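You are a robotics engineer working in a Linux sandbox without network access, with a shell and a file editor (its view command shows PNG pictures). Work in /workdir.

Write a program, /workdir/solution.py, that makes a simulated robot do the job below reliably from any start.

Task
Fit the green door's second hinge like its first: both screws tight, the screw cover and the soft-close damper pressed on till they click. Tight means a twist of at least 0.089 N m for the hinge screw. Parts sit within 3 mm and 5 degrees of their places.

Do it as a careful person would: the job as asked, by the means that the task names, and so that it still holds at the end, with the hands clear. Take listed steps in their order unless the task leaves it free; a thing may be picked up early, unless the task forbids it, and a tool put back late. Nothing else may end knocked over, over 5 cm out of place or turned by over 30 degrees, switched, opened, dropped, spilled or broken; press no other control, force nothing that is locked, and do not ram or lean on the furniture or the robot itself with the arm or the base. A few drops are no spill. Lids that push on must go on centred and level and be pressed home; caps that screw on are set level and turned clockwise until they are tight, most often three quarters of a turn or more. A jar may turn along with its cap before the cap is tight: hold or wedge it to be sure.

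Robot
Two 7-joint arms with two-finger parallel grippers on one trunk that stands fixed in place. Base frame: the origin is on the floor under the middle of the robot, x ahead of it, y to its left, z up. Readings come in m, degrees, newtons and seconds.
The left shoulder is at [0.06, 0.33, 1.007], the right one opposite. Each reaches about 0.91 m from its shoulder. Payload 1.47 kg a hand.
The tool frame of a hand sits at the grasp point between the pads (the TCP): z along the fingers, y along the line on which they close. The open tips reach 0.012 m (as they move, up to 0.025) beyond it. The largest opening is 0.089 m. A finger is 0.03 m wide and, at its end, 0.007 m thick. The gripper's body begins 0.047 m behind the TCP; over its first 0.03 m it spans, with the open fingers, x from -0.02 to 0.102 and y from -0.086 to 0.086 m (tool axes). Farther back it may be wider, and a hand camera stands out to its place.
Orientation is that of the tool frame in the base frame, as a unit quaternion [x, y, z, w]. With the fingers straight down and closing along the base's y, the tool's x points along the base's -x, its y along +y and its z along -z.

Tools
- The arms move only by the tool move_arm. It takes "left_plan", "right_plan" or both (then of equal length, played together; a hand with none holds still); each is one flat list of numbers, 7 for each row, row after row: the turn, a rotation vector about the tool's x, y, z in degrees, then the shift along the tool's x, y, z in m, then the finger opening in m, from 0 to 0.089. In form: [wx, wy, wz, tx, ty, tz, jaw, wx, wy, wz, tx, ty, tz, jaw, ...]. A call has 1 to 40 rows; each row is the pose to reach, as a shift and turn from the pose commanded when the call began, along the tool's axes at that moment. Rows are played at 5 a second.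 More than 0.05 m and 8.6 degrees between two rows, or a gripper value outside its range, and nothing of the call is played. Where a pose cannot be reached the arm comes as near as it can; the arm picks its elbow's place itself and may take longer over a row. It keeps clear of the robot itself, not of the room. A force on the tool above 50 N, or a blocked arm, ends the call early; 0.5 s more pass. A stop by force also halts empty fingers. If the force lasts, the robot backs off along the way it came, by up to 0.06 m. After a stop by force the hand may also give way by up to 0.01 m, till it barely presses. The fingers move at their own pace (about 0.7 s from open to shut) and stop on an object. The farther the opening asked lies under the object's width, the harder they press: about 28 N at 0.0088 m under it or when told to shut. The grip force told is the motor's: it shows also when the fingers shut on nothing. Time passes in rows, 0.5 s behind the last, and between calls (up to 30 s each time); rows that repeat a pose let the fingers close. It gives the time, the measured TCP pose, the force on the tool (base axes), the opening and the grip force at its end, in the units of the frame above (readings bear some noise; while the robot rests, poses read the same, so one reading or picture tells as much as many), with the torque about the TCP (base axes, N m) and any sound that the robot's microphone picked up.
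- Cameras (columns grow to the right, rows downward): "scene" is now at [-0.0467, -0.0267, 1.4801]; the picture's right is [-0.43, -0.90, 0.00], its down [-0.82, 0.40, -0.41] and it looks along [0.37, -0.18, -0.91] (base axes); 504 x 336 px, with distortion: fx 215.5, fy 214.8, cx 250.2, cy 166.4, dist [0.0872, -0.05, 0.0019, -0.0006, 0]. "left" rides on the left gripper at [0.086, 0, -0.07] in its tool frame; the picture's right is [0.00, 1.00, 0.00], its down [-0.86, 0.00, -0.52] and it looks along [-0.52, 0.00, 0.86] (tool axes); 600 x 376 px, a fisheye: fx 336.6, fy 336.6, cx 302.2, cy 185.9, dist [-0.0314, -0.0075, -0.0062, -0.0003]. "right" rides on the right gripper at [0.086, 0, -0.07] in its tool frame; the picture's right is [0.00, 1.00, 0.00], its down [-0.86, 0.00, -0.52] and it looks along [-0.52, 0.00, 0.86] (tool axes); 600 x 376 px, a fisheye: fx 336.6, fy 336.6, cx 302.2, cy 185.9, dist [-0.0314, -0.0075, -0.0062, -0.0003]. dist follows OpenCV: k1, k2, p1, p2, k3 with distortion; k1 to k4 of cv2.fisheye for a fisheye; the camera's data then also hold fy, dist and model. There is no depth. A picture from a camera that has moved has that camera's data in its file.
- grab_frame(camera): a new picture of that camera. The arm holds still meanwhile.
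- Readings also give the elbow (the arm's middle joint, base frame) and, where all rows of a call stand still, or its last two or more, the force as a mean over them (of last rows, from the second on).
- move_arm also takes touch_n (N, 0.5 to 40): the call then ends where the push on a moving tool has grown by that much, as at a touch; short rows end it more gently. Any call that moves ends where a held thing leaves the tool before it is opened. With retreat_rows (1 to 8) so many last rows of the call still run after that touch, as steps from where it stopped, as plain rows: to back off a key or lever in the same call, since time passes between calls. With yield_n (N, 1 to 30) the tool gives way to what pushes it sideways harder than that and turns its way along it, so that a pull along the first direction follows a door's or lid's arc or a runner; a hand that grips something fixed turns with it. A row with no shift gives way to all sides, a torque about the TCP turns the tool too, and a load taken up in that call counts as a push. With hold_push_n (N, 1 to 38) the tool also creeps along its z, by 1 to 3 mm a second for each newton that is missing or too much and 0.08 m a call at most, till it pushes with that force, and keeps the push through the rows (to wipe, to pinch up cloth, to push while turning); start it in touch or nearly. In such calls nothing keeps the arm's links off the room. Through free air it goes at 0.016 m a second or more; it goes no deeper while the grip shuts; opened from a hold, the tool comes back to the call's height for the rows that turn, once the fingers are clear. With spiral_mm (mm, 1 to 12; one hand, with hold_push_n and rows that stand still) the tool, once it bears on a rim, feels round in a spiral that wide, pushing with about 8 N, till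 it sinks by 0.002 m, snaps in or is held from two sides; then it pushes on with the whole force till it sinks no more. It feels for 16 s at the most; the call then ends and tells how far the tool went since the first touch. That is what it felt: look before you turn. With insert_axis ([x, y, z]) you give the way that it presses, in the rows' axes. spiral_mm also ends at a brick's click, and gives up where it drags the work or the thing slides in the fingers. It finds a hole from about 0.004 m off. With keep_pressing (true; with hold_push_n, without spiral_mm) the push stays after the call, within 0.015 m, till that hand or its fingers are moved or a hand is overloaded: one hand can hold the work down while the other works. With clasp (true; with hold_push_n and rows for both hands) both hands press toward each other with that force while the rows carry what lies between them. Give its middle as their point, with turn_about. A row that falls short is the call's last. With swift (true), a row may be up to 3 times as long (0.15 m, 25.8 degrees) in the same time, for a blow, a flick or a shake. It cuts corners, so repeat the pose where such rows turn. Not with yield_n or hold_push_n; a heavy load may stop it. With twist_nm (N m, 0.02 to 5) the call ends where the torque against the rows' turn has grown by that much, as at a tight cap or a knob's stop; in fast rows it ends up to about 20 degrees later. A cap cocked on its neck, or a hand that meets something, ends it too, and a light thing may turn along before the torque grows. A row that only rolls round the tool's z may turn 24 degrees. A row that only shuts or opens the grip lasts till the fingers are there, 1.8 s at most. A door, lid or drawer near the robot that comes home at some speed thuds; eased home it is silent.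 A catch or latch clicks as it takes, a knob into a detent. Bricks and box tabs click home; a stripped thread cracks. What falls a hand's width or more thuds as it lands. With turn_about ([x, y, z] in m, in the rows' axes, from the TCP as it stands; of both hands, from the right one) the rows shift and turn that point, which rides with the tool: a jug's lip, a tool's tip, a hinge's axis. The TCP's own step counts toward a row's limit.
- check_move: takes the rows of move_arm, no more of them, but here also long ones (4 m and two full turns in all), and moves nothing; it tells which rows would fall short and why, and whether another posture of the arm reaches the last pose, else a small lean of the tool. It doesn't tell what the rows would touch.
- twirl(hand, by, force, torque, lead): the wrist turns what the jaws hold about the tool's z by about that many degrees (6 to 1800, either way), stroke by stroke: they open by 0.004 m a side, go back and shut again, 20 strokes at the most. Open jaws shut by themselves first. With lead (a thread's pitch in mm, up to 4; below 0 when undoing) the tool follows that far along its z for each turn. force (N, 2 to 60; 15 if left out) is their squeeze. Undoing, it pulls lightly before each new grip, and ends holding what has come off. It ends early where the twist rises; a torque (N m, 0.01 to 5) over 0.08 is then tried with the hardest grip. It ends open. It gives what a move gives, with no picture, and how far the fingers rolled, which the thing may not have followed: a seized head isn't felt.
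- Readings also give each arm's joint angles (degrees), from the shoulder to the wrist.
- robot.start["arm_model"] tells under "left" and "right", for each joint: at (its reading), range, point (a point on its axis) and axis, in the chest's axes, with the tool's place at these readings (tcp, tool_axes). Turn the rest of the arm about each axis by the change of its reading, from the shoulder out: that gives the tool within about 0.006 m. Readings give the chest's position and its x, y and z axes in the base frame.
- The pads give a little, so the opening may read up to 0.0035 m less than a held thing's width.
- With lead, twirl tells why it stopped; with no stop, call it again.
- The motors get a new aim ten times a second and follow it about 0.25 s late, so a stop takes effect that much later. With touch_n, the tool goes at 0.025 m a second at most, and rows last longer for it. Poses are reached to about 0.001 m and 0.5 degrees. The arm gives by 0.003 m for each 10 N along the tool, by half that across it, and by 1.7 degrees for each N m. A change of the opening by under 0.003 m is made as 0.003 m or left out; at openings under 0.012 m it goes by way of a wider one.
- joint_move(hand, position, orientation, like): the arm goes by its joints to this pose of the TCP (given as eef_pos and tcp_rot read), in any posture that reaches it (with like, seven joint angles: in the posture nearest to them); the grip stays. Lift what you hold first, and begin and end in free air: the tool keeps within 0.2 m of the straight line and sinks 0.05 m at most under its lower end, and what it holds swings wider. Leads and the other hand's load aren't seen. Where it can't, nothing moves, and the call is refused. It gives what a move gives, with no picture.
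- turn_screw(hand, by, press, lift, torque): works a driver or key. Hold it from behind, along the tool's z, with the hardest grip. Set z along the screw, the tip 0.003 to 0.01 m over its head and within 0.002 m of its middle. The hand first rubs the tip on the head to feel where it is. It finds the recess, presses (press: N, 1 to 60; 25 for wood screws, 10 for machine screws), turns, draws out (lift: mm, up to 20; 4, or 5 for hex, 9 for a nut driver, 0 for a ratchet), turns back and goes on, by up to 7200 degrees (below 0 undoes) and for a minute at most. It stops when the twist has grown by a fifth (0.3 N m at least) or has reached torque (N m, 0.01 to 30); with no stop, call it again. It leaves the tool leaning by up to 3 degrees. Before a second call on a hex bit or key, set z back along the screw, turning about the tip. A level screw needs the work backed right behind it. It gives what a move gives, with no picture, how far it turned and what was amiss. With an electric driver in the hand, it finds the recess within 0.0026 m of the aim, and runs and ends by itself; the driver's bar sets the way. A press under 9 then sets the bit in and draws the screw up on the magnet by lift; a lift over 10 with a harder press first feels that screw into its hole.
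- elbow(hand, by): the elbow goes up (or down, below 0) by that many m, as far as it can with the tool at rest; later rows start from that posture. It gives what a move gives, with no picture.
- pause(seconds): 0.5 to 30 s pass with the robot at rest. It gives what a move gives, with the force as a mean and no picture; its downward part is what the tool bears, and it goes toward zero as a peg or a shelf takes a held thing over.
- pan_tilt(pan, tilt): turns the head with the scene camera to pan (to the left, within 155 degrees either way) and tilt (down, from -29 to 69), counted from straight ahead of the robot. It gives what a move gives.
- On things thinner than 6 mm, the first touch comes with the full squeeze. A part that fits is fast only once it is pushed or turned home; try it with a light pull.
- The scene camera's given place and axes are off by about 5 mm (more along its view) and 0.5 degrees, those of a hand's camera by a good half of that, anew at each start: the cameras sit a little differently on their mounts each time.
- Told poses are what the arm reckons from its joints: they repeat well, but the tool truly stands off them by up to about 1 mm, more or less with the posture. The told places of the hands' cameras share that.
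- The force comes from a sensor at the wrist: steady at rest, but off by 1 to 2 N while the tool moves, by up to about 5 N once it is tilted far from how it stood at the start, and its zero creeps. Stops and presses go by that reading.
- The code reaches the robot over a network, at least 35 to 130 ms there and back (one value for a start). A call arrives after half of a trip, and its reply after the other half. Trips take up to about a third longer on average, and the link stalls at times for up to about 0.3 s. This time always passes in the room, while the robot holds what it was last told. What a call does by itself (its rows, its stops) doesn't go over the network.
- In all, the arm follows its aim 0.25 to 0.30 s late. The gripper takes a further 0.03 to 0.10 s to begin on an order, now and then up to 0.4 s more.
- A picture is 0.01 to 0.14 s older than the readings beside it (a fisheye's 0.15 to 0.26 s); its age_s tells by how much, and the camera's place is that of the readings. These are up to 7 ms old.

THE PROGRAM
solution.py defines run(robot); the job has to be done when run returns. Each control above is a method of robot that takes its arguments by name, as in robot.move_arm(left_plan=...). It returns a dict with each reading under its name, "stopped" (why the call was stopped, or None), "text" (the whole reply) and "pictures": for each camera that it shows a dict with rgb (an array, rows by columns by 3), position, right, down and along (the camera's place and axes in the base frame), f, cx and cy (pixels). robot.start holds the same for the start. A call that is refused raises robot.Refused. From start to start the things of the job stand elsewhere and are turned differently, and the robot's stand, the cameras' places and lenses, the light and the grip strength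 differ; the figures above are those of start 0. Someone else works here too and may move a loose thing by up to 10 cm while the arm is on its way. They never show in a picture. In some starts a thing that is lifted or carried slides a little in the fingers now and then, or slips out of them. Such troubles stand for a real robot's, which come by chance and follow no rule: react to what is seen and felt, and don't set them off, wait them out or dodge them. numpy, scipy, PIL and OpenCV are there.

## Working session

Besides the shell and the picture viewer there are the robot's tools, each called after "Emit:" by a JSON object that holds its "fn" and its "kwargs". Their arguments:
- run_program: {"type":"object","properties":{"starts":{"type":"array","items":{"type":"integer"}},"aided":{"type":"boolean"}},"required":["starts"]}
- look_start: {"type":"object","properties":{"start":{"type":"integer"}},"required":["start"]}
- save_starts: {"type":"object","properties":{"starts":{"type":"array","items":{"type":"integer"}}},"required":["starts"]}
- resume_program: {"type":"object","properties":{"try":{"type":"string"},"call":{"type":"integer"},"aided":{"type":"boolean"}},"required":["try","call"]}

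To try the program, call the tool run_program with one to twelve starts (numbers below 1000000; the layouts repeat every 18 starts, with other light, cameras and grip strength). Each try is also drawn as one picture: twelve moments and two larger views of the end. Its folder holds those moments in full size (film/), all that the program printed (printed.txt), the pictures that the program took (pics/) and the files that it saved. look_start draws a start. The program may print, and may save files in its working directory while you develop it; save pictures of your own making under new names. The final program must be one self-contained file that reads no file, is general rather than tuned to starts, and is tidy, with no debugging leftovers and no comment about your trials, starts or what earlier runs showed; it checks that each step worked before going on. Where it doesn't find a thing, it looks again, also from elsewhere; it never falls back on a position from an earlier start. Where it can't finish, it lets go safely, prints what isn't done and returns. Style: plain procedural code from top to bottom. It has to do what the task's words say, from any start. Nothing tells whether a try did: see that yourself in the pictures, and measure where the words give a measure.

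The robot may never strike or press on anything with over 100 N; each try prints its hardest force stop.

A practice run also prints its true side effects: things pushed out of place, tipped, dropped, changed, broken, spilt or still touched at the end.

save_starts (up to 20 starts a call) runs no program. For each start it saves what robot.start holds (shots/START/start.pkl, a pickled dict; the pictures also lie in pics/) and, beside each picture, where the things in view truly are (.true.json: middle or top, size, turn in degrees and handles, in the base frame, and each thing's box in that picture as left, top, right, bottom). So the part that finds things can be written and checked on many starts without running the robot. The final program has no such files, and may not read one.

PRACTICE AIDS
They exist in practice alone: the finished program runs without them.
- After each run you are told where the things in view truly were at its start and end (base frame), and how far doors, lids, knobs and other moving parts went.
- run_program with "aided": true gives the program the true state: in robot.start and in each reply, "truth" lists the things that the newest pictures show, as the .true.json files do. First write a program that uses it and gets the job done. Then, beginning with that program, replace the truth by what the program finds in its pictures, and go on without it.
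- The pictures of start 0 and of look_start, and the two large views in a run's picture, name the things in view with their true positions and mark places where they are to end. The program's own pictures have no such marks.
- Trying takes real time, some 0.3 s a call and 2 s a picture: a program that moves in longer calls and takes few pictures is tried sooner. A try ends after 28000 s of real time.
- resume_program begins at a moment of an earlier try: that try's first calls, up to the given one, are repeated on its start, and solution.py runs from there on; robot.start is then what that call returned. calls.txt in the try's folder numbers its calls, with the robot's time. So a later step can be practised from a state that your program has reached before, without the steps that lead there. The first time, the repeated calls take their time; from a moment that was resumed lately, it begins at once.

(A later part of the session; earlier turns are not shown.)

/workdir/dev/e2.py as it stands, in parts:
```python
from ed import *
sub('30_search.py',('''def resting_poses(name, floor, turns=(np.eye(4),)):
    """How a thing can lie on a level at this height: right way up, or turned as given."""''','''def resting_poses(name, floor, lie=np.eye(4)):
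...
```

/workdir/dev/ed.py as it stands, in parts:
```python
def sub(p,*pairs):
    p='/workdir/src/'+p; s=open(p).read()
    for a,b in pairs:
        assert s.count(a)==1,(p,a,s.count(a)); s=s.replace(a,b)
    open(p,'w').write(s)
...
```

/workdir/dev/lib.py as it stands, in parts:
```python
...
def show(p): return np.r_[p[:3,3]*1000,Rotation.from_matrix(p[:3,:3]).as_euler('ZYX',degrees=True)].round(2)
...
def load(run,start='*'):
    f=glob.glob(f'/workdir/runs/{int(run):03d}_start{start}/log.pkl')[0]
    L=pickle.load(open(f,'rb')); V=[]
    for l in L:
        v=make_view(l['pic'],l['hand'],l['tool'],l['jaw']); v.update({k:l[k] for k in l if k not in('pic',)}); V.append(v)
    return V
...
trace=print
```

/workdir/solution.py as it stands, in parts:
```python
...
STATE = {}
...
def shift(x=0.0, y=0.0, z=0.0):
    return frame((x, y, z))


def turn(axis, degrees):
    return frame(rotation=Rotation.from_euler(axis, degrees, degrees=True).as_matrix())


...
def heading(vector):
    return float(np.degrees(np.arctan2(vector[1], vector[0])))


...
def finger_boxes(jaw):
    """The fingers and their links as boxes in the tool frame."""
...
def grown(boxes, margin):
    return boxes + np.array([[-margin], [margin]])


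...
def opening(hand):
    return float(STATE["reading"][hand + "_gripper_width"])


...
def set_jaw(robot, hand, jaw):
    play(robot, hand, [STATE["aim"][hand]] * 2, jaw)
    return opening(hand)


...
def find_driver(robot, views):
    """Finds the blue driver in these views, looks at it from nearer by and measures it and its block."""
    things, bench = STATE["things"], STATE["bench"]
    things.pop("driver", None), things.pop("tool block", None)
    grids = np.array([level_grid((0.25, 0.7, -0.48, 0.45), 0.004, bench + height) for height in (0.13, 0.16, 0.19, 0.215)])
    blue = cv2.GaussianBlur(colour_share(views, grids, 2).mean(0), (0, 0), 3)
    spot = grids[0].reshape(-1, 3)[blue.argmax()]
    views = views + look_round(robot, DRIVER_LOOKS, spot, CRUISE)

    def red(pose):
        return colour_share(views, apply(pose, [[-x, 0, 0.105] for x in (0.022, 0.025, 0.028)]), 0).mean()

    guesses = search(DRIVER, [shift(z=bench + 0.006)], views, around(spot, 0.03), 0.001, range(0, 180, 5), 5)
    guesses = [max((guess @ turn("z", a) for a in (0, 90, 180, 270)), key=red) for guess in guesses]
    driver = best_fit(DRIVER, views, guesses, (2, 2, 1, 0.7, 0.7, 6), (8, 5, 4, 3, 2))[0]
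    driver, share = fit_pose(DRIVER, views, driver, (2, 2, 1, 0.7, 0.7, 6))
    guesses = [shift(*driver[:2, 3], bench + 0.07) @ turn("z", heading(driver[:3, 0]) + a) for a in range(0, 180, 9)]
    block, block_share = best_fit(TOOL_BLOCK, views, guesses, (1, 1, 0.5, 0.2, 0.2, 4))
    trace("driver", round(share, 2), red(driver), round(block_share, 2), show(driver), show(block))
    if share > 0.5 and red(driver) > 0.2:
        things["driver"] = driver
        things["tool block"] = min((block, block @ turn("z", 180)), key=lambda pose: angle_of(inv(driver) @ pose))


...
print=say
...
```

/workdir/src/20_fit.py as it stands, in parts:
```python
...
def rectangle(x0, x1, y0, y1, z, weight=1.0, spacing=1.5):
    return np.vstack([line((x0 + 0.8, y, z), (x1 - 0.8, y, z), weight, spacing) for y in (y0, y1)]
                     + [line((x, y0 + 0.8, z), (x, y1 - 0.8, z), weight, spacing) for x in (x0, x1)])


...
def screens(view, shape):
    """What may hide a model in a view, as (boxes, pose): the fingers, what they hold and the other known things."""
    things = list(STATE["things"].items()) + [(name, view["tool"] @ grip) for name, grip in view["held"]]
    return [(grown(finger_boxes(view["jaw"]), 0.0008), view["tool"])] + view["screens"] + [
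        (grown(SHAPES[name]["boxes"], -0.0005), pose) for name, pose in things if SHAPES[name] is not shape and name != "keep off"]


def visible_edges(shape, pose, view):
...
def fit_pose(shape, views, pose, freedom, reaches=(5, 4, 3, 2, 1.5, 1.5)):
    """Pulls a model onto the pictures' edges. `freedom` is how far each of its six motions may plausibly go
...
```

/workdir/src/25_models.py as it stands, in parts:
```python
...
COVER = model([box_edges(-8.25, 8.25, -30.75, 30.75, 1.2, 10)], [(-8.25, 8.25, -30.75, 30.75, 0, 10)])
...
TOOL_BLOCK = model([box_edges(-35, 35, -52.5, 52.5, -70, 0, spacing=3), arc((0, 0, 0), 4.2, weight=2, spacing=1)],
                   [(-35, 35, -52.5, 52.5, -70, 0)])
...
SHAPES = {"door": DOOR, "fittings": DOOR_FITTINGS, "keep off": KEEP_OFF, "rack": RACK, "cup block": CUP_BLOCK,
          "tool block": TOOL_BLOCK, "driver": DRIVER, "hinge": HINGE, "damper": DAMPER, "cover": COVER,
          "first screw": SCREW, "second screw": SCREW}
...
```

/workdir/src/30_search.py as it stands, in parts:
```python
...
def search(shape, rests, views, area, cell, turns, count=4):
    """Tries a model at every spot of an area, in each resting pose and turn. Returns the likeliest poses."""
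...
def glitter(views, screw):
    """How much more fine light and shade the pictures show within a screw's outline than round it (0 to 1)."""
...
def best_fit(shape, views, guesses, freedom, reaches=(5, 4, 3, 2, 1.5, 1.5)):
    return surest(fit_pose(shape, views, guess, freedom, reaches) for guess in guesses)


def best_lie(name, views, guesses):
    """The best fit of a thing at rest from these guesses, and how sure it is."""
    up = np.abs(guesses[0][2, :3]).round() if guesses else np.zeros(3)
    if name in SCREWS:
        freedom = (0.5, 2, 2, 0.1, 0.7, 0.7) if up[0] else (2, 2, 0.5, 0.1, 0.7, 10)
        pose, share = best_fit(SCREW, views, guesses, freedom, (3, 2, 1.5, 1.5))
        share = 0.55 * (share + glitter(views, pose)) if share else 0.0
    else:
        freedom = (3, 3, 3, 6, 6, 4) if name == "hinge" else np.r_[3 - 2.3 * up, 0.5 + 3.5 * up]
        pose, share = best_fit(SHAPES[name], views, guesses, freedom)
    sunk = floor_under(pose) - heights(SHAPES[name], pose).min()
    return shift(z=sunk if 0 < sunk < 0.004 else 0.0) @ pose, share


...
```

```bash
cd /workdir; cat src/70_steps.py src/90_run.py
```

```text
# ---------------------------------------------------------------- bringing a held part to its seat

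# Sideways offsets (mm) at which a part is tried where it does not go in at once.
PECKS = [(0, 0)] + [(radius * np.cos(np.radians(a)), radius * np.sin(np.radians(a)))
                    for radius, angles in ((0.7, (180, 300, 60, 240, 0, 120)), (1.4, (90, 270, 210, 30, 330, 150))) for a in angles]


def see_held(view):
    """Measures how the held part sits in the fingers, also where it has slid or turned between them."""
    hand = view["hand"]
    name, grip = STATE["held"][hand]
    across, pads = np.abs(grip[1, :3]), shift(z=0.015)
    pose, share = fit_pose(SHAPES[name], [view], view["tool"] @ grip, np.r_[1.2 - 0.5 * across, 0.4 + 0.3 * across])
    if share < 0.6:
        guesses = [view["tool"] @ pads @ shift(x * MM, 0, z * MM) @ turn("y", degrees) @ inv(pads) @ grip
                   for x in (0, -3, 3, -6, 6) for z in (0, -3, 3, 6) for degrees in (0, -8, 8, -16, 16)]
        slid = best_fit(SHAPES[name], [view], guesses, np.r_[1.5 - 0.8 * across, 0.5 + 2.5 * across])
        trace("   slid?", round(share, 2), round(slid[1], 2), show(inv(view["tool"] @ grip) @ slid[0]))
        if slid[1] > share + 0.18:
            pose, share = slid
    trace("held", name, round(share, 2), show(inv(view["tool"] @ grip) @ pose))
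    if share < LIKELY:
        raise Setback(f"the {name} does not sit right in the fingers")
    STATE["held"][hand] = (name, inv(view["tool"]) @ pose)
    view["held"] = [STATE["held"][hand]]


def see_fixed(name, view):
    """Measures the door, the driver's block or the seated hinge again, as this hand's camera sees it from here.
    Until a screw is tight, the weight of the hinge's arm may tip it in its bore."""
    known, rim = STATE["things"][name], shift(x=-0.018)
    loose = name == "hinge" and not STATE["tight"]
    guesses = [known @ rim @ turn("y", -degrees) @ inv(rim) for degrees in ((0, 2, 4, 6) if loose else (0,))]
    pose, share = best_fit(SHAPES[name], [view], guesses, (1.5, 1.5, 0.4, 0.05, 1.0 if loose else 0.05, 0.7))
    trace("fixed", name, round(share, 2), show(inv(known) @ pose))
    if share < LIKELY:
        raise Setback(f"the {name} is not where it should be")
    return pose


def tool_for(hand, pose):
    """The tool pose that puts the held part at this pose."""
    return pose @ inv(STATE["held"][hand][1])


def hover(robot, hand, seat, work, back, up):
    """Shows the held part and the work to the hand's camera in one picture. Returns the seat as it is seen there."""
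    tool = tool_for(hand, seat)
    travel(robot, hand, shift(*(-back * unit(tool[:3, 0] * [1, 1, 0]) + [0, 0, up])) @ tool)
    view = look(robot, hand)
    see_held(view)
    return see_fixed(work, view) @ inv(STATE["things"][work]) @ seat


def peck(robot, hand, seat, clear, entered, touch, stride, offsets=PECKS):
    """Lowers the held part from `clear` above its seat, trying beside where it does not get within `entered` of it.
    Tells whether it went in."""
    for x, y in offsets:
        goal = shift(x * MM, y * MM) @ tool_for(hand, seat)
        arrive(robot, hand, shift(z=clear) @ goal, rest=2)
        left = feel_down(robot, hand, goal, touch, stride=stride)
        trace("peck", x, y, round(left * 1000, 1), show(inv(seat) @ tool_pose(hand) @ STATE["held"][hand][1]))
        if left < entered:
            return True
        arrive(robot, hand, at_height(tool_pose(hand), goal[2, 3] + clear + 0.002), stride=0.01)
    return False


def insert(robot, hand, seat, work, sight, *feel):
    """Puts the held part into its hole in the work; after a few vain tries it is looked at again."""
    for offsets in (PECKS[:4], PECKS[:1] + PECKS[4:7], PECKS[7:]):
        seen = hover(robot, hand, seat, work, *sight)
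        if peck(robot, hand, seen, *feel, offsets):
            return seen
    raise Setback(f"the {STATE['held'][hand][0]} does not go in")


# ---------------------------------------------------------------- the hinge

def lay_out(robot):
    """Lays the screws ready on the door's face, and moves the parts away that the fitted hinge would put out of reach."""
    things = STATE["things"]
    for name in SCREWS:
        if not at_station(things[name]):
            make_room(robot, name)
            lay_down(robot, take(robot, name)["hand"])
    for name in ("cover", "damper"):
        now, later = (grip_options(name, things[name], others) for others in (others_than(name), with_hinge_fitted(others_than(name))))
        if now and (not later or later[0]["cost"] > now[0]["cost"] + 2):
            lay_down(robot, take(robot, name)["hand"])


def seat_hinge(robot):
    """Lowers the cup into the bore, slowly: a push on the bore's rim would turn the hinge in the fingers."""
    things, hand = STATE["things"], fetch(robot, "hinge")
    seat = insert(robot, hand, things["door"], "door", (0.03, 0.035), 0.014, 0.0022, 2.0, 0.001)
    let_go(robot, hand)
    things["hinge"] = seat
    error = inv(seat) @ see_fixed("hinge", look(robot, hand))
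    if np.linalg.norm(error[:2, 3]) > 0.002 or error[2, 3] > 0.003 or abs(heading(error[:3, 0])) > 2:
        raise Setback("the hinge does not sit right in its bore")
    things["hinge"] = things["door"]
    STATE["fitted"].add("hinge")


# ---------------------------------------------------------------- starting the screws by hand

HEAD_GRIP = shift(z=tip_reach(0.009) - 0.0015) @ turn("y", -90)
SCREW_FACING = 100


def stood_up(screw, facing):
    """A screw at the same place with its point straight down, turned as a hand with this facing holds it."""
    return upright(screw[:3, 3], facing) @ turn("y", -90)


def take_by_head(robot, name, screw, facing, screens):
    """The right hand takes a screw that stands head up, as deep as there is room for the fingers."""
    screw = stood_up(screw, facing)
    travel(robot, "right", shift(z=0.02) @ screw @ inv(HEAD_GRIP), 0.0125)
    view = {**look(robot, "right"), "screens": screens}
    guesses = [screw @ shift(0, y * MM, z * MM) for y in (0, -1.5, 1.5) for z in (0, -1.5, 1.5)]
    seen, share = best_fit(SCREW, [view], guesses, (0.5, 1.5, 1.5, 0.01, 1, 1), (3, 2, 1.5, 1))
    trace("offered", round(share, 2), show(inv(screw) @ seen))
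    if share < LIKELY:
        raise Setback(f"the head of the {name} is not to be seen")
    goal = stood_up(seen, facing) @ inv(HEAD_GRIP)
    arrive(robot, "right", shift(z=0.007) @ goal, rest=2)
    move(robot, "right", goal, stride=0.001, touch_n=1.5)
    if STATE["reading"]["stopped"]:
        goal = at_height(goal, tool_pose("right")[2, 3] + 0.0008)
        arrive(robot, "right", shift(z=0.003) @ goal, goal, stride=0.002, rest=2)
    grasp(robot, "right", name, HEAD_GRIP, 0.009)


def hand_over(robot):
    """Low over the door's bare face, the left hand tilts its screw head up, and the right hand takes it over."""
    tilt_left_hand(robot, 77.5)
    see_held(look(robot, "left"))
    name, grip = STATE["held"]["left"]
    screw = tool_pose("left") @ grip
    level = Rotation.align_vectors([[0, 0, -1.0]], [screw[:3, 0]])[0].as_matrix()
    arrive(robot, "left", tool_for("left", frame(screw[:3, 3], level @ screw[:3, :3])))
    take_by_head(robot, name, tool_pose("left") @ grip, TILT_FACING, [(finger_boxes(opening("left")), tool_pose("left"))])
    del STATE["held"]["left"]
    set_jaw(robot, "left", 0.02)
    arrive(robot, "right", shift(z=0.02) @ tool_pose("right"))
    park(robot, "left")
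    travel(robot, "right", upright(apply(STATE["things"]["door"], [*STATION, 0.054]), SCREW_FACING))


def is_fast(robot):
    """Takes the started screw by its head again and pulls lightly."""
    set_jaw(robot, "right", 0.0)
    before, start = STATE["reading"]["right_force"][2], STATE["aim"]["right"]
    pull = before - play(robot, "right", [shift(z=0.0018) @ start] * 3)["right_force"][2]
    trace("pull", pull)
    play(robot, "right", [start] * 2)
    return pull > 1.8


def start_screw(robot, k):
    """Stands a screw in its hole and gives it the first turns with the fingers."""
    things, name = STATE["things"], SCREWS[k]
    hole = things["hinge"] @ HOLES[k]
    if things[name][2, 0] < -0.8:
        give_way_to(robot, "right")
        take_by_head(robot, name, things[name], SCREW_FACING, [])
        arrive(robot, "right", shift(z=0.012) @ tool_pose("right"))
    else:
        fetch(robot, name)
        hand_over(robot)
    for _ in range(3):
        seat = hover(robot, "right", stood_up(shift(z=0.012) @ hole, SCREW_FACING), "hinge", 0.0, 0.012)
        seat = stood_up(shift(*apply(seat, [0.012, 0, 0]) + [0, 0, 0.012]), SCREW_FACING)
        point = apply(STATE["held"]["right"][1], [0.012, 0, 0])
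        STATE["held"]["right"] = (name, shift(*point) @ turn("y", -90) @ shift(x=-0.012))
        # The flange beside the hole is touched first, to know what depth counts as in the hole.
        flange = shift(*things["hinge"][:3, 1] * (0.006, -0.006)[k]) @ tool_for("right", seat)
        arrive(robot, "right", shift(z=0.004) @ flange)
        level = feel_down(robot, "right", flange, 1.5, 0.003, 0.001)
        trace("flange", level)
        arrive(robot, "right", shift(z=level + 0.003) @ flange)
        if not peck(robot, "right", shift(z=level - 0.003) @ seat, 0.0055, 0.0017, 1.5, 0.001):
            continue
        play(robot, "right", [STATE["aim"]["right"]] * 10, hold_push_n=3)
        note(robot.twirl(hand="right", by=540, lead=1.8, force=15), "right")
        if is_fast(robot):
            STATE["held"]["right"] = (name, shift(z=point[2] - 0.012) @ turn("y", -90))
            STATE["fitted"].add(name)
            return let_go(robot, "right")
    raise Setback(f"the {name} does not take")


# ---------------------------------------------------------------- the driver

TIGHT = 0.089


def take_driver(robot):
    things, grip = STATE["things"], shift(z=0.18) @ FLIP
    give_way_to(robot, "right")
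    travel(robot, "right", things["driver"] @ shift(z=0.09) @ grip, 0.07)
    view, turns = look(robot, "right"), (0, 12, -12)
    pose, share = best_fit(DRIVER, [view], [things["driver"] @ turn("z", a) for a in turns], (1, 1, 0.3, 0.6, 0.6, 3))
    trace("driver", share, show(pose))
    if share < SURE:
        del things["driver"]
        raise Setback("the driver is not where it was")
    arrive(robot, "right", shift(z=0.075) @ pose @ grip)
    if feel_down(robot, "right", pose @ grip, 4, 0.0) > 0.003:
        raise Setback("the fingers met something on their way to the driver")
    grasp(robot, "right", "driver", grip, 0.042)
    arrive(robot, "right", STATE["aim"]["right"] @ shift(z=-0.08), stride=0.01)


def twist_held(robot, idle):
    """With the bit in the recess, turns the wrist on a little. Returns the twist that the screw withstands."""
    start = STATE["aim"]["right"]
    for degrees in (3, 6, 9, 12, 15):
        twist = play(robot, "right", [start @ turn("z", degrees)] * 4, hold_push_n=3)["right_wrist_torque"][2] - idle
        if twist > TIGHT + 0.03:
            break
    play(robot, "right", [start] * 2)
    return twist


def tighten(robot, k):
    """Drives a started screw home with the electric driver and measures its twist."""
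    things, name = STATE["things"], SCREWS[k]
    if "right" not in STATE["held"]:
        take_driver(robot)
    for x, y in PECKS[:6]:
        head = shift(*things[name][:3, 3] + [2 * x * MM, 2 * y * MM, 0.004]) @ turn("z", 0)
        travel(robot, "right", tool_for("right", shift(z=0.025) @ head))
        see_held(look(robot, "right"))
        arrive(robot, "right", tool_for("right", shift(z=0.005) @ head), rest=2)
        idle = STATE["reading"]["right_wrist_torque"][2]
        note(robot.turn_screw(hand="right", by=3600, press=20, lift=4), "right")
        check_hold("right")
        tip = (tool_pose("right") @ STATE["held"]["right"][1])[2, 3]
        things[name] = at_height(things[name], min(things[name][2, 3], tip))
        trace("tip", tip - things["door"][2, 3], STATE["reading"]["stopped"], T(robot, "hinge screw"))
        tight = tip < things["door"][2, 3] + 0.0045 and twist_held(robot, idle) > TIGHT
        arrive(robot, "right", shift(z=0.025) @ STATE["aim"]["right"], stride=0.01)
        if tight:
            return STATE["tight"].add(name)
    raise Setback(f"the {name} does not get tight")


def put_driver_back(robot):
    if "right" in STATE["held"]:
        insert(robot, "right", STATE["things"]["tool block"] @ shift(z=-0.064), "tool block", (0.015, 0.08), 0.07, 0.004, 4, 0.004)
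        let_go(robot, "right", 0.028, 0.09)


# ---------------------------------------------------------------- the cover and the damper

def clicks(robot, hand, forces):
    """Presses down harder and harder until something has clicked."""
    for force in forces:
        if "snap" not in STATE["heard"] and "click" not in STATE["heard"]:
            play(robot, hand, [STATE["aim"][hand]] * 8, hold_push_n=force)
    return "snap" in STATE["heard"] or "click" in STATE["heard"]


def press_with_tips(robot, hand, name, seat):
    """Presses on a part from above with the shut fingers. Tells whether it clicked."""
    top = upright(apply(seat, [0, 0, SHAPES[name]["boxes"][0, 1, 2] + tip_reach(0.0)]), facing_of(tool_pose(hand)))
    set_jaw(robot, hand, 0.0)
    arrive(robot, hand, shift(z=0.012) @ top)
    feel_down(robot, hand, top, 2.5, stride=0.002)
    clicked = clicks(robot, hand, (12, 22, 32))
    arrive(robot, hand, shift(z=0.03) @ top, stride=0.01)
    return clicked


def press_on(robot, name):
    """Sets the cover or the damper on the hinge, feels it into place and presses until it clicks."""
    hand = fetch(robot, name)
    place = min(seats_of(name), key=lambda seat: strain(hand, tool_for(hand, seat)))
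    for x in (0, -1.2, 1.2, 0):
        seat = hover(robot, hand, place, "hinge", 0.02, 0.03)
        goal, STATE["heard"] = tool_for(hand, seat @ shift(x=x * MM)), ""
        arrive(robot, hand, shift(z=0.015) @ goal, rest=2)
        if feel_down(robot, hand, goal, 2.5, stride=0.002) > 0.0028:
            trace("first touch", tool_pose(hand)[2, 3] - goal[2, 3])
            play(robot, hand, [STATE["aim"][hand]] * 5, hold_push_n=10, spiral_mm=3, insert_axis=(-goal[2, :3]).tolist())
        trace("rests", tool_pose(hand)[2, 3] - goal[2, 3])
        if tool_pose(hand)[2, 3] < goal[2, 3] + 0.0036:
            clicked = clicks(robot, hand, (10, 16, 22))
            let_go(robot, hand)
            if clicked or press_with_tips(robot, hand, name, seat):
                STATE["things"][name] = place
                return STATE["fitted"].add(name)
            break
        arrive(robot, hand, shift(z=0.02) @ goal, stride=0.005)
    raise Setback(f"the {name} does not click")


def look_over(robot):
    """Looks from two sides whether the hinge, the cover and the damper sit in their places."""
    things = STATE["things"]
    views = look_round(robot, (("right", -0.03, -0.02, 60), ("right", -0.06, 0.0, -10)), things["door"][:2, 3], 0.87)
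    for name in SEATS:
        pose, share = fit_pose(SHAPES[name], views, things[name], (1.5, 1.5, 1.5, 1, 1, 2))
        error = inv(things[name]) @ pose
        trace("final", name, round(share, 2), show(error))
        if share < LIKELY or np.linalg.norm(error[:3, 3]) > 0.003 or angle_of(error) > 5:
            raise Setback(f"the {name} is not seen in its place")


# ---------------------------------------------------------------- the job

STEPS = [("find the things", survey),
         ("lay the parts out", lay_out),
         ("seat the hinge", seat_hinge),
         ("start the first screw", lambda robot: start_screw(robot, 0)),
         ("start the second screw", lambda robot: start_screw(robot, 1)),
         ("tighten the first screw", lambda robot: tighten(robot, 0)),
         ("tighten the second screw", lambda robot: tighten(robot, 1)),
         ("put the driver back", put_driver_back),
         ("press the cover on", lambda robot: press_on(robot, "cover")),
         ("press the damper on", lambda robot: press_on(robot, "damper")),
         ("look the hinge over", look_over)]


def free_hands(robot):
    """Lays down what the hands still hold and takes them out of the way."""
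    for hand in ("right", "left"):
        if hand in STATE["held"] and opening(hand) < 0.0015:
            del STATE["held"][hand]
        if hand in STATE["held"]:
            STATE["width"][hand] = opening(hand)
        else:
            park(robot, hand)
    for hand, (name, _) in list(STATE["held"].items()):
        if name == "driver":
            put_driver_back(robot)
        else:
            lay_down(robot, hand)
        park(robot, hand)


def recover(robot):
    """After a setback: empties the hands and finds out anew where the loose things are."""
    note(robot.pause(seconds=1.0), *HANDS)
    free_hands(robot)
    if "tool block" in STATE["things"]:
        if "driver" not in STATE["things"]:
            find_driver(robot, look_round(robot, HIGH_LOOKS, (0.0, 0.0), CRUISE))
        if loose_parts():
            find_parts(robot, loose_parts())


def work(robot, steps):
    """Does the steps in their order, each until it is done or the same trouble keeps coming back.
    Returns the titles of those that are not done."""
    for index, (title, step) in enumerate(steps):
        troubles = []
        while True:
            try:
                if troubles:
                    recover(robot)
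                step(robot)
                break
            except (Setback, robot.Refused) as trouble:
                print(f"{title}: {trouble}")
                troubles.append(str(trouble))
                if len(troubles) == 30 or (troubles.count(str(trouble)) == 4 and not isinstance(trouble, Slip)):
                    return [title for title, _ in steps[index:]]
    return []


def run(robot):
    STATE.update({"jaw": dict.fromkeys(HANDS, OPEN), "mount": dict.fromkeys(HANDS, NOMINAL_MOUNT), "aim": {}, "heard": "",
                  "things": {}, "held": {}, "width": {}, "fallen": set(), "fitted": set(), "tight": set()})
    note(robot.start, *HANDS)
    undone = work(robot, STEPS)
    undone += work(robot, [("take the hands away", free_hands)])
    print("Not done: " + "; ".join(undone) if undone else "Done: the hinge is fitted.")
```

```bash
cd /workdir; cat dev/mk.py dev/log.py dev/st.py dev/tr.sh dev/x_rec.py dev/ed.py dev/a1.py
```

```text
"""mk.py [RUN CALL] [last=N] [step=K] [start=S] [ex=file]: dev build"""
import sys,glob,pickle,base64,py_compile
a=[x for x in sys.argv[1:] if '=' not in x]; o=dict(x.split('=') for x in sys.argv[1:] if '=' in x)
s=''.join(open(f).read() for f in sorted(glob.glob('/workdir/src/*.py')))+open('/workdir/dev/log.py').read()
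if a:
    f=glob.glob('/workdir/runs/%03d_start%s/states.pkl'%(int(a[0]),o.get('start','*')))[0]; st=pickle.load(open(f,'rb'))[int(a[1])]
    if 'step' in o: st['step']=int(o['step'])
    s+='RESUME=%r\n'%base64.b64encode(pickle.dumps((int(a[1]),st))).decode(); print(f,'step',st.get('step'))
if 'last' in o: s+='LAST=%s\n'%o['last']
if 'ex' in o: s+=open('/workdir/dev/'+o['ex']).read()
open('/workdir/solution.py','w').write(s); py_compile.compile('/workdir/solution.py',doraise=True)

# ---- dev logging
import pickle, time, copy, base64, traceback
LOG=[]; STATES={}; RESUME=None; AFTER=None; LAST=None
np.set_printoptions(precision=4,suppress=True,linewidth=200)
OUT=open('trace.txt','w')
import builtins
def trace(*a,**k): builtins.print(*a,file=OUT,flush=True)
def say(*a): builtins.print(*a); trace(*a)
print=say
def show(p): return np.r_[p[:3,3]*1000,Rotation.from_matrix(p[:3,:3]).as_euler('ZYX',degrees=True)].round(2)
def snap(): return copy.deepcopy({k:v for k,v in STATE.items() if k!='reading'})
class Logged:
    def __init__(s,robot,verbose=1): s.r=robot; s.start=robot.start; s.Refused=robot.Refused; s.n=0; s.verbose=verbose; s.truth=robot.start.get('truth'); s.tag=''
    def __getattr__(s,name):
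        f=getattr(s.r,name)
        def g(**k):
            STATES.setdefault(s.n,snap())
            r=f(**k); s.n+=1
            if r.get('truth'): s.truth=r['truth']
            if name=='grab_frame':
                h=k['camera']
                LOG.append(dict(pic=r['pictures'][h],hand=h,tool=tool_pose(h) if h!='scene' else None,jaw=opening(h) if h!='scene' else 0,truth=r.get('truth'),call=s.n,tag=s.tag,
                   tools={x:tool_pose(x) for x in SHOULDER},jaws={x:opening(x) for x in SHOULDER},state=snap()))
                if s.verbose: trace('#%d pic %d %s %s'%(s.n,len(LOG)-1,h,s.tag))
            elif s.verbose:
                hs=[h for h in SHOULDER if h+'_plan' in k or k.get('hand')==h] or ['right']
                o={a:b for a,b in k.items() if not a.endswith('_plan') and a not in('orientation','like','position','hand')}
                if name=='check_move': trace('#%d check'%s.n,r['text']); return r
                for h in hs:
                    p=frame(r[h+'_eef_pos'],Rotation.from_quat(r[h+'_tcp_rot']).as_matrix())
                    trace('#%d t%.0f %s%s %s p%s f%.0f tilt%.1f F%s T%s jaw%.1f g%.0f q%s e%s %s'%(s.n,r['t'],'' if name=='move_arm' else name+' ',h[0],o or '',(p[:3,3]*1000).round(1),facing_of(p),tilt_of(p),np.round(r[h+'_force'],1),np.round(r[h+'_wrist_torque'],2),r[h+'_gripper_width']*1000,r[h+'_grip_force'],np.round(r[h+'_joint angles']).astype(int),np.round(np.array(r[h+'_elbow'])*100).astype(int),(r['stopped'] or '').replace('the force on the tool changed by as much','TOUCH')[:120 if 'by as much' not in (r['stopped'] or '') else 36]))
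                extra={a:b for a,b in r.items() if not a.startswith(('left_','right_','chest','head')) and a not in('t','text','pictures','truth','stopped') and 'joints allow' not in a and 'hardest press' not in a and not a.startswith('stop')}
                if extra: trace('    ',extra)
            return r
        return g
def dump(): pickle.dump(LOG,open('log.pkl','wb')); pickle.dump(STATES,open('states.pkl','wb'))
def T(robot,name):
    return [(np.round(np.array(t['centre'])*1000,1).tolist(),t.get('tilt'),t.get('yaw')) for t in robot.truth or [] if t['name']==name]
def true_hinge(t): return shift(*t['centre'])@turn('z',t['yaw'])@turn('x',t['tilt'])@shift(0,.0267,-.0045)@turn('z',90)
_run=run
def _marked(k,title,step):
    def g(robot):
        STATE['step']=k; STATES[robot.n]=snap(); trace('== step %d %s at call %d'%(k,title,robot.n)); return step(robot)
    return title,g
def run(robot):
    robot=Logged(robot); STEPS[:]=[_marked(k,*s) for k,s in enumerate(STEPS)][:LAST]
    try:
        if RESUME:
            robot.n,st=pickle.loads(base64.b64decode(RESUME)); STATE.update({'heard':'','fallen':set(),'fitted':set(),'tight':set()}); STATE.update(st); had='aim' in STATE; STATE.setdefault('aim',{}); note(robot.start,*(() if had else HANDS))
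            if AFTER: AFTER(robot)
            else: work(robot,STEPS[st['step']:])
        else: _run(robot)
        STATE['step']=STATE.get('step',0)+1
    except Exception: trace(traceback.format_exc()); say(traceback.format_exc()[-200:])
    finally: STATES[robot.n]=snap(); say('== end at call',robot.n,'t',STATE['reading']['t']); dump()
"""st.py RUN [starts]: one line of key figures per start"""
import sys,glob,re
import numpy as np
for f in sorted(glob.glob('/workdir/runs/%03d_start*/trace.txt'%int(sys.argv[1])),key=lambda f:int(re.search(r'start(\d+)',f)[1])):
    s=re.search(r'start(\d+)',f)[1]
    if sys.argv[2:] and s not in sys.argv[2:]: continue
    out=[];pk=[];ex=9;fm=0
    for l in open(f):
        w=l.split()
        if not w: continue
        if pk and w[0] not in('peck',) and not l.startswith(('#',' ')): out.append('pk%d(%s)'%(len(pk),pk[-1])); pk=[]
        m=re.search(r' e\[\s*(-?\d+)\s+(-?\d+)',l)
        if m and int(m[2])<0 and int(m[2])>-30: ex=min(ex,int(m[1]))
        if l.startswith('== step'): out.append('|%s'%w[2])
        elif w[0]=='peck': pk.append(w[3])
        elif w[0]=='pull': out.append('pull%.1f'%float(w[1]))
        elif w[0]=='tip': out.append('tip%.1f'%(float(w[1])*1000))
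        elif l.startswith('first touch'): out.append('SPIRAL%.1f'%(float(w[2])*1000))
        elif w[0]=='rests': out.append('rest%.1f'%(float(w[1])*1000))
        elif w[0]=='twist': out.append('tw%.2f'%float(w[1]))
        elif w[0]=='held':
            sh=float(re.search(r' (\d\.\d+) \[',l)[1]); v=np.array(re.search(r'\[(.*)\]',l)[1].split(),float)
            if sh<.42 or np.abs(v[:3]).max()>1.5: out.append('held(%s %.2f %.1f)'%(w[1],sh,np.abs(v[:3]).max()))
        elif w[0] in('fixed','offered','final'):
            sh=float(re.search(r' (\d\.\d+) \[',l)[1])
            if sh<.42: out.append('%s(%s %.2f)'%(w[0],w[1],sh))
        elif 'snap' in l: out.append('snap')
        elif 'thud' in l: out.append('THUD')
        elif 'leant' in l: out.append('LEANT')
        elif 'out of reach' in l and l.startswith(' '): out.append('SHORT')
        elif re.match(r'(start|lay|seat|tighten|put|press|look|find|clear|take) the',l): out.append('!'+l.split(': ',1)[1].strip()[:46]+'!')
        elif l.startswith(('Done','Not done','Traceback')): out.append(l[:8].strip())
    print(s,' '.join(out)[:700],'ex',ex)
#!/bin/bash
# tr.sh RUN START [from to]: trace; without range only the non-move lines
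f=/workdir/runs/$(printf %03d $1)_start$2/trace.txt
if [ -z "$3" ]; then awk '/^#/{n=$1; if ($0~/limit|left the tool|blocked|short/) print; next} {print n, $0}' $f | grep -v "fingers rolled\|stops so far" | sed -E 's/ +/ /g' | cut -c1-150
else awk -v a=$3 -v b=$4 '/^#/{n=substr($1,2)+0} n>=a&&n<=b' $f | grep -v "stops so far" | sed -E "s/ +/ /g; s/stopped in row [0-9]+ \((left|right) hand\): //; s/\{'touch_n': ([0-9.]+)\}/tn\1/; s/\{'hold_push_n': ([0-9.]+)\}/push\1/" | cut -c1-170; fi
def AFTER(robot):
    recover(robot); work(robot,STEPS[STATE['step']:])
def sub(p,*pairs):
    p='/workdir/src/'+p; s=open(p).read()
    for a,b in pairs:
        assert s.count(a)==1,(p,a,s.count(a)); s=s.replace(a,b)
    open(p,'w').write(s)
def cut(p,a,b,new):
    p='/workdir/src/'+p; s=open(p).read(); i=s.index(a); j=s.index(b,i) if b else len(s); open(p,'w').write(s[:i]+new+s[j:])
from lib import *
POCKETS = model([rectangle(-5.25, 5.25, y - 5.25, y + 5.25, 0) for y in (-22.5, 22.5)], [(-8.25, 8.25, -30.75, 30.75, 0, 10)])
ims=[]
for s,name,ax,zc in ((2,'cover','y',.005),(26,'damper','x',.01066),(30,'damper','x',.01066)):
  V=load(44,s)
  idx=[i for i,v in enumerate(V) if abs(v['tool'][2,3]-.83)<.003 and v['call']>220 and v['jaw']>.08]
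  for k in range(4):
    I=idx[4*k:4*k+4]; STATE.update(V[I[0]]['state']); p=STATE['things'][name]; q=p@shift(z=zc)@turn(ax,180)@shift(z=-zc)
    out=[]
    for views in [V[I[0]-4:I[0]]]+[[V[i]] for i in (I[0],I[2],I[3]+1,I[3]+2)]:
        f=[best_lie(name,views,[x]) for x in (p,q)]
        o='%.2f/%.2f'%(f[0][1],f[1][1])
        if name=='cover': o+=' (%.2f/%.2f)'%tuple(fit_pose(POCKETS,views,x[0],[.7]*6,(3,2,1.5))[1] for x in f)
        out.append(o)
    print(s,k,p[:3,2].round(1),' | '.join(out))
    if s==26:
        for i in (I[0]-1,I[0],I[2],I[3]+2): ims.append(overlay(DAMPER,best_lie(name,[V[i]],[p])[0],V[i],240,20))
sheet(ims,8)
```

```bash
cd /workdir/dev && cat > /tmp/e.py <<'EOF'
from ed import *
sub('90_run.py',("""        if hand in STATE["held"] and opening(hand) < 0.0015:
            del STATE["held"][hand]
""","""        if hand in STATE["held"] and opening(hand) < 0.0015:
            # A screw may still hang between the shut fingers; it is to fall from here and not from high up.
            del STATE["held"][hand]
            set_jaw(robot, hand, 0.015)
"""))
sub('25_models.py',("""[(-8.25, 8.25, -30.75, 30.75, 0, 10)])
""","""[(-8.25, 8.25, -30.75, 30.75, 0, 10)])
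POCKETS = {**COVER, "edges": np.vstack([rectangle(-5.25, 5.25, y - 5.25, y + 5.25, 0) for y in (-22.5, 22.5)])}
"""))
sub('20_fit.py',("""    things = list(STATE["things"].items()) + [(name, view["tool"] @ grip) for name, grip in view["held"]]
    return [(grown(finger_boxes(view["jaw"]), 0.0008), view["tool"])] + view["screens"] + [
        (grown(SHAPES[name]["boxes"], -0.0005), pose) for name, pose in things if SHAPES[name] is not shape and name != "keep off"]
""","""    things = list(STATE["things"].items()) + [(name, view["tool"] @ grip) for name, grip in view["held"]]
    own = shape["boxes"] if shape else None
    return [(grown(finger_boxes(view["jaw"]), 0.0008), view["tool"])] + view["screens"] + [
        (grown(SHAPES[name]["boxes"], -0.0005), pose) for name, pose in things if SHAPES[name]["boxes"] is not own and name != "keep off"]
"""))
sub('30_search.py',("""def best_lie(name, views, guesses):""",'''def by_its_pockets(views, cover):
    """The cover's outline is the same turned over; its two pockets show which face is its underside."""
    def evidence(pose):
        share = fit_pose(POCKETS, views, pose, [0.7] * 6, (3, 2, 1.5))[1]
        return share - 0.33 if share else 0.0

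    return max((cover, cover @ shift(z=0.01) @ turn("y", 180)), key=evidence)


def best_lie(name, views, guesses):'''),
("""        share = 0.55 * (share + glitter(views, pose)) if share else 0.0
""","""        share = 0.55 * (share + glitter(views, pose)) if share else 0.0
        pose = pose if up[0] else shift(*pose[:3, 3]) @ turn("z", heading(pose[:3, 0])) @ turn("y", 12.5)
"""),
("""        pose, share = best_fit(SHAPES[name], views, guesses, freedom)
""","""        pose, share = best_fit(SHAPES[name], views, guesses, freedom)
        if name == "cover" and name in STATE["fallen"]:
            pose = by_its_pockets(views, pose)
"""))
EOF
cp /tmp/e.py ./_e.py && python3 _e.py && rm _e.py
cat > final.py <<'EOF'
"""final.py: the tidy build"""
import glob,re,py_compile
s=''.join(open(f).read() for f in sorted(glob.glob('/workdir/src/*.py')))
s=''.join(l for l in s.splitlines(True) if not l.lstrip().startswith('trace('))
s=re.sub(r'\n+(# -{20})',r'\n\n\n\1',s)
s=s.replace('block, block_share = best_fit(TOOL_BLOCK, views, guesses, (1, 1, 0.5, 0.2, 0.2, 4))','block = best_fit(TOOL_BLOCK, views, guesses, (1, 1, 0.5, 0.2, 0.2, 4))[0]')
assert 'trace' not in s and 'show(' not in s
open('/workdir/solution.py','w').write(s); py_compile.compile('/workdir/solution.py',doraise=True); print(len(s.splitlines()),'lines')
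EOF
python3 final.py; python3 -m pyflakes ../solution.py 2>&1 | head
cat > a3.py <<'EOF'
from lib import *
# pockets test on upright covers (all 18 surveys + close views) and the turned ones
for s in (2,):
  V=load(44,s)
  idx=[i for i,v in enumerate(V) if abs(v['tool'][2,3]-.83)<.003 and v['call']>220 and v['jaw']>.08]
  for k in range(4):
    I=idx[4*k:4*k+4]; STATE.update(V[I[0]]['state']); p=STATE['things']['cover']; STATE['fallen']={'cover'}
    out=[]
    for views in [V[I[0]-4:I[0]]]+[[V[i]] for i in (I[0],I[2],I[3]+1,I[3]+2)]:
        o=[best_lie('cover',views,[x])[0][:3,2]@p[:3,2] for x in (p,p@shift(z=.01)@turn('y',180))]
        out.append('%.0f %.0f'%tuple(o))
    print(s,k,p[:3,2].round(1),' | '.join(out))
import glob,re
for f in sorted(glob.glob('/workdir/runs/043_start*/log.pkl')):
    s=int(re.search(r'start(\d+)',f)[1]); V=load(43,s)
    i0=next(i for i,v in enumerate(V) if 'cover' in v['state']['things'])
    STATE.update(V[i0]['state']); STATE['fallen']={'cover'}; p=STATE['things']['cover']
    q=p@shift(z=.01)@turn('y',180)
    sh=[fit_pose(POCKETS,V[i0-4:i0],q,[.7]*6,(3,2,1.5))[1]]
    for v in V[i0:]:
        if 'cover' in v['state']['things'] and 'cover' not in v['state']['fitted'] and np.linalg.norm(v['tool'][:3,3]-v['state']['things']['cover'][:3,3])<.11:
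            STATE.update(v['state']); p=STATE['things']['cover']; STATE['fallen']=set(); p=best_lie('cover',[v],[p])[0]
            sh.append(fit_pose(POCKETS,[v],p@shift(z=.01)@turn('y',180),[.7]*6,(3,2,1.5))[1])
    print(s,np.round(sh,2))
EOF
python3 a3.py
```

```text
1678 lines
python3.13: No module named pyflakes
2 0 [ 0.1  1.  -0. ] 1 1 | 1 1 | 1 1 | 1 1 | 1 1
2 1 [ 0. -0. -1.] 1 1 | 1 1 | 1 1 | 1 1 | 1 1
2 2 [0.1 1.  0. ] -1 -1 | -1 -1 | -1 1 | -1 -1 | -1 -1
2 3 [-0. -0. -1.] 1 1 | 1 1 | 1 1 | 1 1 | 1 1
11 [0.01 0.01 0.02]
12 [0.04 0.04 0.03 0.   0.01]
26 [0.01 0.  ]
27 [0.1  0.02 0.01 0.   0.01]
29 [0.03 0.01 0.02 0.   0.01]
30 [0.02]
33 [0.01 0.01 0.01 0.   0.01 0.01]
4 [0.01 0.01 0.01]
5 [0.04 0.   0.02 0.01 0.01 0.01]
9 [0.03 0.01 0.01 0.01 0.02 0.01 0.01]
```

```bash
cd /workdir && python3 dev/mk.py
```

```text
(no output)
```

Emit:
{"fn": "run_program", "kwargs": {"starts": [18,19,20,21,22,23,24,25,28,31,32,34], "aided": true}}

```text
start 18: the program ran to its end; ended at 677 s after 263 calls; force stops 0; side effects: none; picture: runs/045_start18/film.png
truly, at the start (base frame, m): loose cup hinge middle [0.297, -0.238, 0.752], turned -15.0 degrees; hinge screw middle [0.351, -0.068, 0.743], turned -113.0 degrees; hinge screw middle [0.357, -0.134, 0.743], turned -34.0 degrees; hinge screw cover middle [0.274, -0.059, 0.745], turned 12.0 degrees; soft-close damper middle [0.282, 0.062, 0.751], turned 137.0 degrees; electric cross screwdriver middle [0.469, -0.235, 0.899], turned -91.0 degrees; way bar (green end pushed in: it drives in; red: o middle [0.464, -0.235, 0.848], slid to 0.005 (shut -0.005, open 0.005); electric cross screwdriver shaft middle [0.47, -0.235, 0.795], turned to 0.0 degrees (shut 0.0, open 360.0); tool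 block middle [0.47, -0.235, 0.775], turned -91.0 degrees; handover label middle [0.433, 0.335, 0.8], turned -90.0 degrees; hinge leaflet middle [0.709, -0.015, 0.873], turned -90.0 degrees; label feeder middle [0.474, 0.335, 0.77], turned -90.0 degrees
truly, at the end (base frame, m): loose cup hinge middle [0.297, -0.238, 0.752], turned -15.0 degrees; hinge screw middle [0.485, 0.006, 0.765], turned 8.0 degrees; hinge screw middle [0.435, -0.164, 0.743], turned 96.0 degrees; hinge screw cover middle [0.274, -0.059, 0.745], turned 12.0 degrees; soft-close damper middle [0.282, 0.062, 0.751], turned 137.0 degrees; handover box middle [0.357, 0.61, 0.741], turned -90.0 degrees; handover box right outer wall middle [0.357, 0.497, 0.741], turned to -0.0 degrees (shut 90.0, open 0.0); handover box back wall middle [0.438, 0.61, 0.741], turned to -0.0 degrees (shut 90.0, open 0.0); handover box right back ear middle [0.437, 0.507, 0.741], turned to 0.0 degrees (shut 90.0, open 0.0); handover box right wall top middle [0.357, 0.464, 0.741], turned to -0.0 degrees (shut 90.0, open 0.0); handover box front wall middle [0.276, 0.61, 0.741], turned to 0.0 degrees (shut 90.0, open 0.0); handover box right front ear middle [0.278, 0.508, 0.741], turned to -0.0 degrees (shut 90.0, open 0.0); handover box right inner wall middle [0.357, 0.432, 0.741], turned to -0.0 degrees (shut 90.0, open 0.0); handover label middle [0.433, 0.335, 0.8], turned -90.0 degrees; handover box right lid wing middle [0.518, 0.516, 0.741], turned to 0.0 degrees (shut 90.0, open 0.0); handover box lid middle [0.518, 0.61, 0.741], turned to -0.0 degrees (shut 90.0, open 0.0)
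truly, parts that move: way bar (green end pushed in: it drives in; red: o slides from -5 (shut) to 5 (open) mm: 5 at the start, 5 to 5 on the way, 5 at the end; electric cross screwdriver shaft turns from 0 (shut) to 360 (open) degrees: 0 at the start, 0 to 0 on the way, 0 at the end; handover box right outer wall turns from 90 (shut) to 0 (open) degrees: -0 at the start, -0 to -0 on the way, -0 at the end; handover box back wall turns from 90 (shut) to 0 (open) degrees: -0 at the start, -0 to -0 on the way, -0 at the end; handover box right back ear turns from 90 (shut) to 0 (open) degrees: 0 at the start, 0 to 0 on the way, 0 at the end; handover box right wall top turns from 90 (shut) to 0 (open) degrees: -0 at the start, -0 to -0 on the way, -0 at the end; handover box front wall turns from 90 (shut) to 0 (open) degrees: 0 at the start, 0 to 0 on the way, 0 at the end; handover box right front ear turns from 90 (shut) to 0 (open) degrees: -0 at the start, -0 to -0 on the way, -0 at the end
lay the parts out: there is no room to take the first screw
lay the parts out: there is no room to take the second screw
lay the parts out: there is no room to get at the second screw
lay the parts out: there is no room to get at the second screw
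lay the parts out: there is no room to take the second screw
lay the parts out: there is no room to take the second screw
lay the parts out: there is no room to take the second screw
Not done: lay the parts out; seat the hinge; start the first screw; start the second screw; tighten the first screw; tighten the second screw; put the driver back; press the cover on; press the damper on; look the hinge over
== end at call 263 t 677.0

start 19: the program ran to its end; ended at 717 s after 338 calls; force stops 0; side effects: none; picture: runs/045_start19/film.png
truly, at the start (base frame, m): loose cup hinge middle [0.447, -0.25, 0.761], turned 17.0 degrees; hinge screw middle [0.306, -0.186, 0.743], turned -160.0 degrees; hinge screw middle [0.363, -0.047, 0.743], turned 157.0 degrees; hinge screw cover middle [0.326, 0.012, 0.745], turned -110.0 degrees; soft-close damper middle [0.38, -0.102, 0.751], turned 79.0 degrees; electric cross screwdriver middle [0.544, -0.268, 0.899], turned -100.0 degrees; way bar (green end pushed in: it drives in; red: o middle [0.54, -0.268, 0.848], slid to 0.005 (shut -0.005, open 0.005); electric cross screwdriver shaft middle [0.545, -0.269, 0.795], turned to 0.0 degrees (shut 0.0, open 360.0); tool block middle [0.545, -0.269, 0.775], turned -100.0 degrees; handover label middle [0.483, 0.285, 0.8], turned -90.0 degrees; label feeder middle [0.524, 0.285, 0.77], turned -90.0 degrees
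truly, at the end (base frame, m): loose cup hinge middle [0.438, -0.105, 0.767], turned -90.0 degrees; hinge screw middle [0.474, -0.083, 0.76], turned 167.0 degrees; hinge screw middle [0.474, -0.128, 0.76], turned 51.0 degrees; hinge screw cover middle [0.474, -0.105, 0.769], turned -90.0 degrees; soft-close damper middle [0.43, -0.105, 0.785], turned -90.0 degrees; handover box middle [0.407, 0.56, 0.741], turned -90.0 degrees; handover box front wall middle [0.326, 0.56, 0.741], turned to 0.0 degrees (shut 90.0, open 0.0); handover box back wall middle [0.488, 0.56, 0.741], turned to -0.0 degrees (shut 90.0, open 0.0); handover box right front ear middle [0.328, 0.458, 0.741], turned to -0.0 degrees (shut 90.0, open 0.0); handover box left front ear middle [0.328, 0.662, 0.741], turned to -0.0 degrees (shut 90.0, open 0.0); handover box right outer wall middle [0.407, 0.447, 0.741], turned to -0.0 degrees (shut 90.0, open 0.0); handover box left outer wall middle [0.407, 0.673, 0.741], turned to -0.0 degrees (shut 90.0, open 0.0); handover box right back ear middle [0.487, 0.457, 0.741], turned to 0.0 degrees (shut 90.0, open 0.0); handover box right wall top middle [0.407, 0.414, 0.741], turned to -0.0 degrees (shut 90.0, open 0.0); handover box left back ear middle [0.487, 0.662, 0.741], turned to 0.0 degrees (shut 90.0, open 0.0); handover box left wall top middle [0.407, 0.706, 0.741], turned to -0.0 degrees (shut 90.0, open 0.0)
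truly, parts that move: way bar (green end pushed in: it drives in; red: o slides from -5 (shut) to 5 (open) mm: 5 at the start, 5 to 5 on the way, 5 at the end; electric cross screwdriver shaft turns from 0 (shut) to 360 (open) degrees: 0 at the start, -2809.3 to 0 on the way, -2807.3 at the end; handover box front wall turns from 90 (shut) to 0 (open) degrees: 0 at the start, 0 to 0 on the way, 0 at the end; handover box back wall turns from 90 (shut) to 0 (open) degrees: -0 at the start, -0 to -0 on the way, -0 at the end; handover box left front ear turns from 90 (shut) to 0 (open) degrees: -0 at the start, -0 to -0 on the way, -0 at the end; handover box right front ear turns from 90 (shut) to 0 (open) degrees: -0 at the start, -0 to -0 on the way, -0 at the end; handover box left outer wall turns from 90 (shut) to 0 (open) degrees: -0 at the start, -0 to -0 on the way, -0 at the end; handover box right outer wall turns from 90 (shut) to 0 (open) degrees: -0 at the start, -0 to -0 on the way, -0 at the end
lay the parts out: the first screw has slipped in the right hand
start the second screw: the second screw has slipped in the left hand
Done: the hinge is fitted.
== end at call 338 t 717.0

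start 20: the program ran to its end; ended at 1041 s after 512 calls; force stops 0; side effects: none; picture: runs/045_start20/film.png
truly, at the start (base frame, m): loose cup hinge middle [0.263, -0.186, 0.752], turned -2.0 degrees; hinge screw middle [0.334, 0.18, 0.744], turned 178.0 degrees; hinge screw middle [0.347, -0.109, 0.743], turned -160.0 degrees; hinge screw cover middle [0.349, -0.03, 0.745], turned 92.0 degrees; soft-close damper middle [0.27, 0.022, 0.751], turned -144.0 degrees; electric cross screwdriver middle [0.552, -0.181, 0.899], turned -91.0 degrees; way bar (green end pushed in: it drives in; red: o middle [0.547, -0.181, 0.848], slid to 0.005 (shut -0.005, open 0.005); handover label middle [0.433, 0.385, 0.8], turned -90.0 degrees; label feeder middle [0.474, 0.385, 0.77], turned -90.0 degrees; electric cross screwdriver shaft middle [0.552, -0.181, 0.795], turned to 0.0 degrees (shut 0.0, open 360.0); tool block middle [0.553, -0.181, 0.775], turned -91.0 degrees; hinge leaflet middle [0.709, 0.035, 0.873], turned -90.0 degrees; handover box right inner wall middle [0.357, 0.482, 0.741], turned to -0.0 degrees (shut 90.0, open 0.0); handover box right wall top middle [0.357, 0.514, 0.741], turned to -0.0 degrees (shut 90.0, open 0.0)
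truly, at the end (base frame, m): loose cup hinge middle [0.388, -0.005, 0.767], turned -90.0 degrees; hinge screw cover middle [0.424, -0.006, 0.77], turned -90.0 degrees; soft-close damper middle [0.38, -0.006, 0.785], turned -91.0 degrees; handover label middle [0.433, 0.385, 0.8], turned -90.0 degrees; handover box right outer wall middle [0.357, 0.547, 0.741], turned to -0.0 degrees (shut 90.0, open 0.0); handover box right wall top middle [0.357, 0.514, 0.741], turned to -0.0 degrees (shut 90.0, open 0.0); handover box right back ear middle [0.437, 0.557, 0.741], turned to 0.0 degrees (shut 90.0, open 0.0); handover box right inner wall middle [0.357, 0.482, 0.741], turned to -0.0 degrees (shut 90.0, open 0.0); handover box middle [0.357, 0.66, 0.741], turned -90.0 degrees; handover box right front ear middle [0.278, 0.558, 0.741], turned to -0.0 degrees (shut 90.0, open 0.0); handover box back wall middle [0.438, 0.66, 0.741], turned to -0.0 degrees (shut 90.0, open 0.0); handover box right lid wing middle [0.518, 0.566, 0.741], turned to 0.0 degrees (shut 90.0, open 0.0); handover box front wall middle [0.276, 0.66, 0.741], turned to 0.0 degrees (shut 90.0, open 0.0); label feeder middle [0.474, 0.385, 0.77], turned -90.0 degrees; handover box lid middle [0.518, 0.66, 0.741], turned to -0.0 degrees (shut 90.0, open 0.0); handover box left back ear middle [0.437, 0.762, 0.741], turned to 0.0 degrees (shut 90.0, open 0.0)
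truly, parts that move: way bar (green end pushed in: it drives in; red: o slides from -5 (shut) to 5 (open) mm: 5 at the start, 5 to 5 on the way, 5 at the end; electric cross screwdriver shaft turns from 0 (shut) to 360 (open) degrees: 0 at the start, -2859 to 0 on the way, -2859 at the end; handover box right inner wall turns from 90 (shut) to 0 (open) degrees: -0 at the start, -0 to -0 on the way, -0 at the end; handover box right wall top turns from 90 (shut) to 0 (open) degrees: -0 at the start, -0 to -0 on the way, -0 at the end; handover box right outer wall turns from 90 (shut) to 0 (open) degrees: -0 at the start, -0 to -0 on the way, -0 at the end; handover box right back ear turns from 90 (shut) to 0 (open) degrees: 0 at the start, 0 to 0 on the way, 0 at the end; handover box right front ear turns from 90 (shut) to 0 (open) degrees: -0 at the start, -0 to -0 on the way, -0 at the end; handover box back wall turns from 90 (shut) to 0 (open) degrees: -0 at the start, -0 to -0 on the way, -0 at the end
start the second screw: the second screw has slipped in the right hand
start the second screw: the second screw has slipped in the left hand
start the second screw: the second screw has slipped in the right hand
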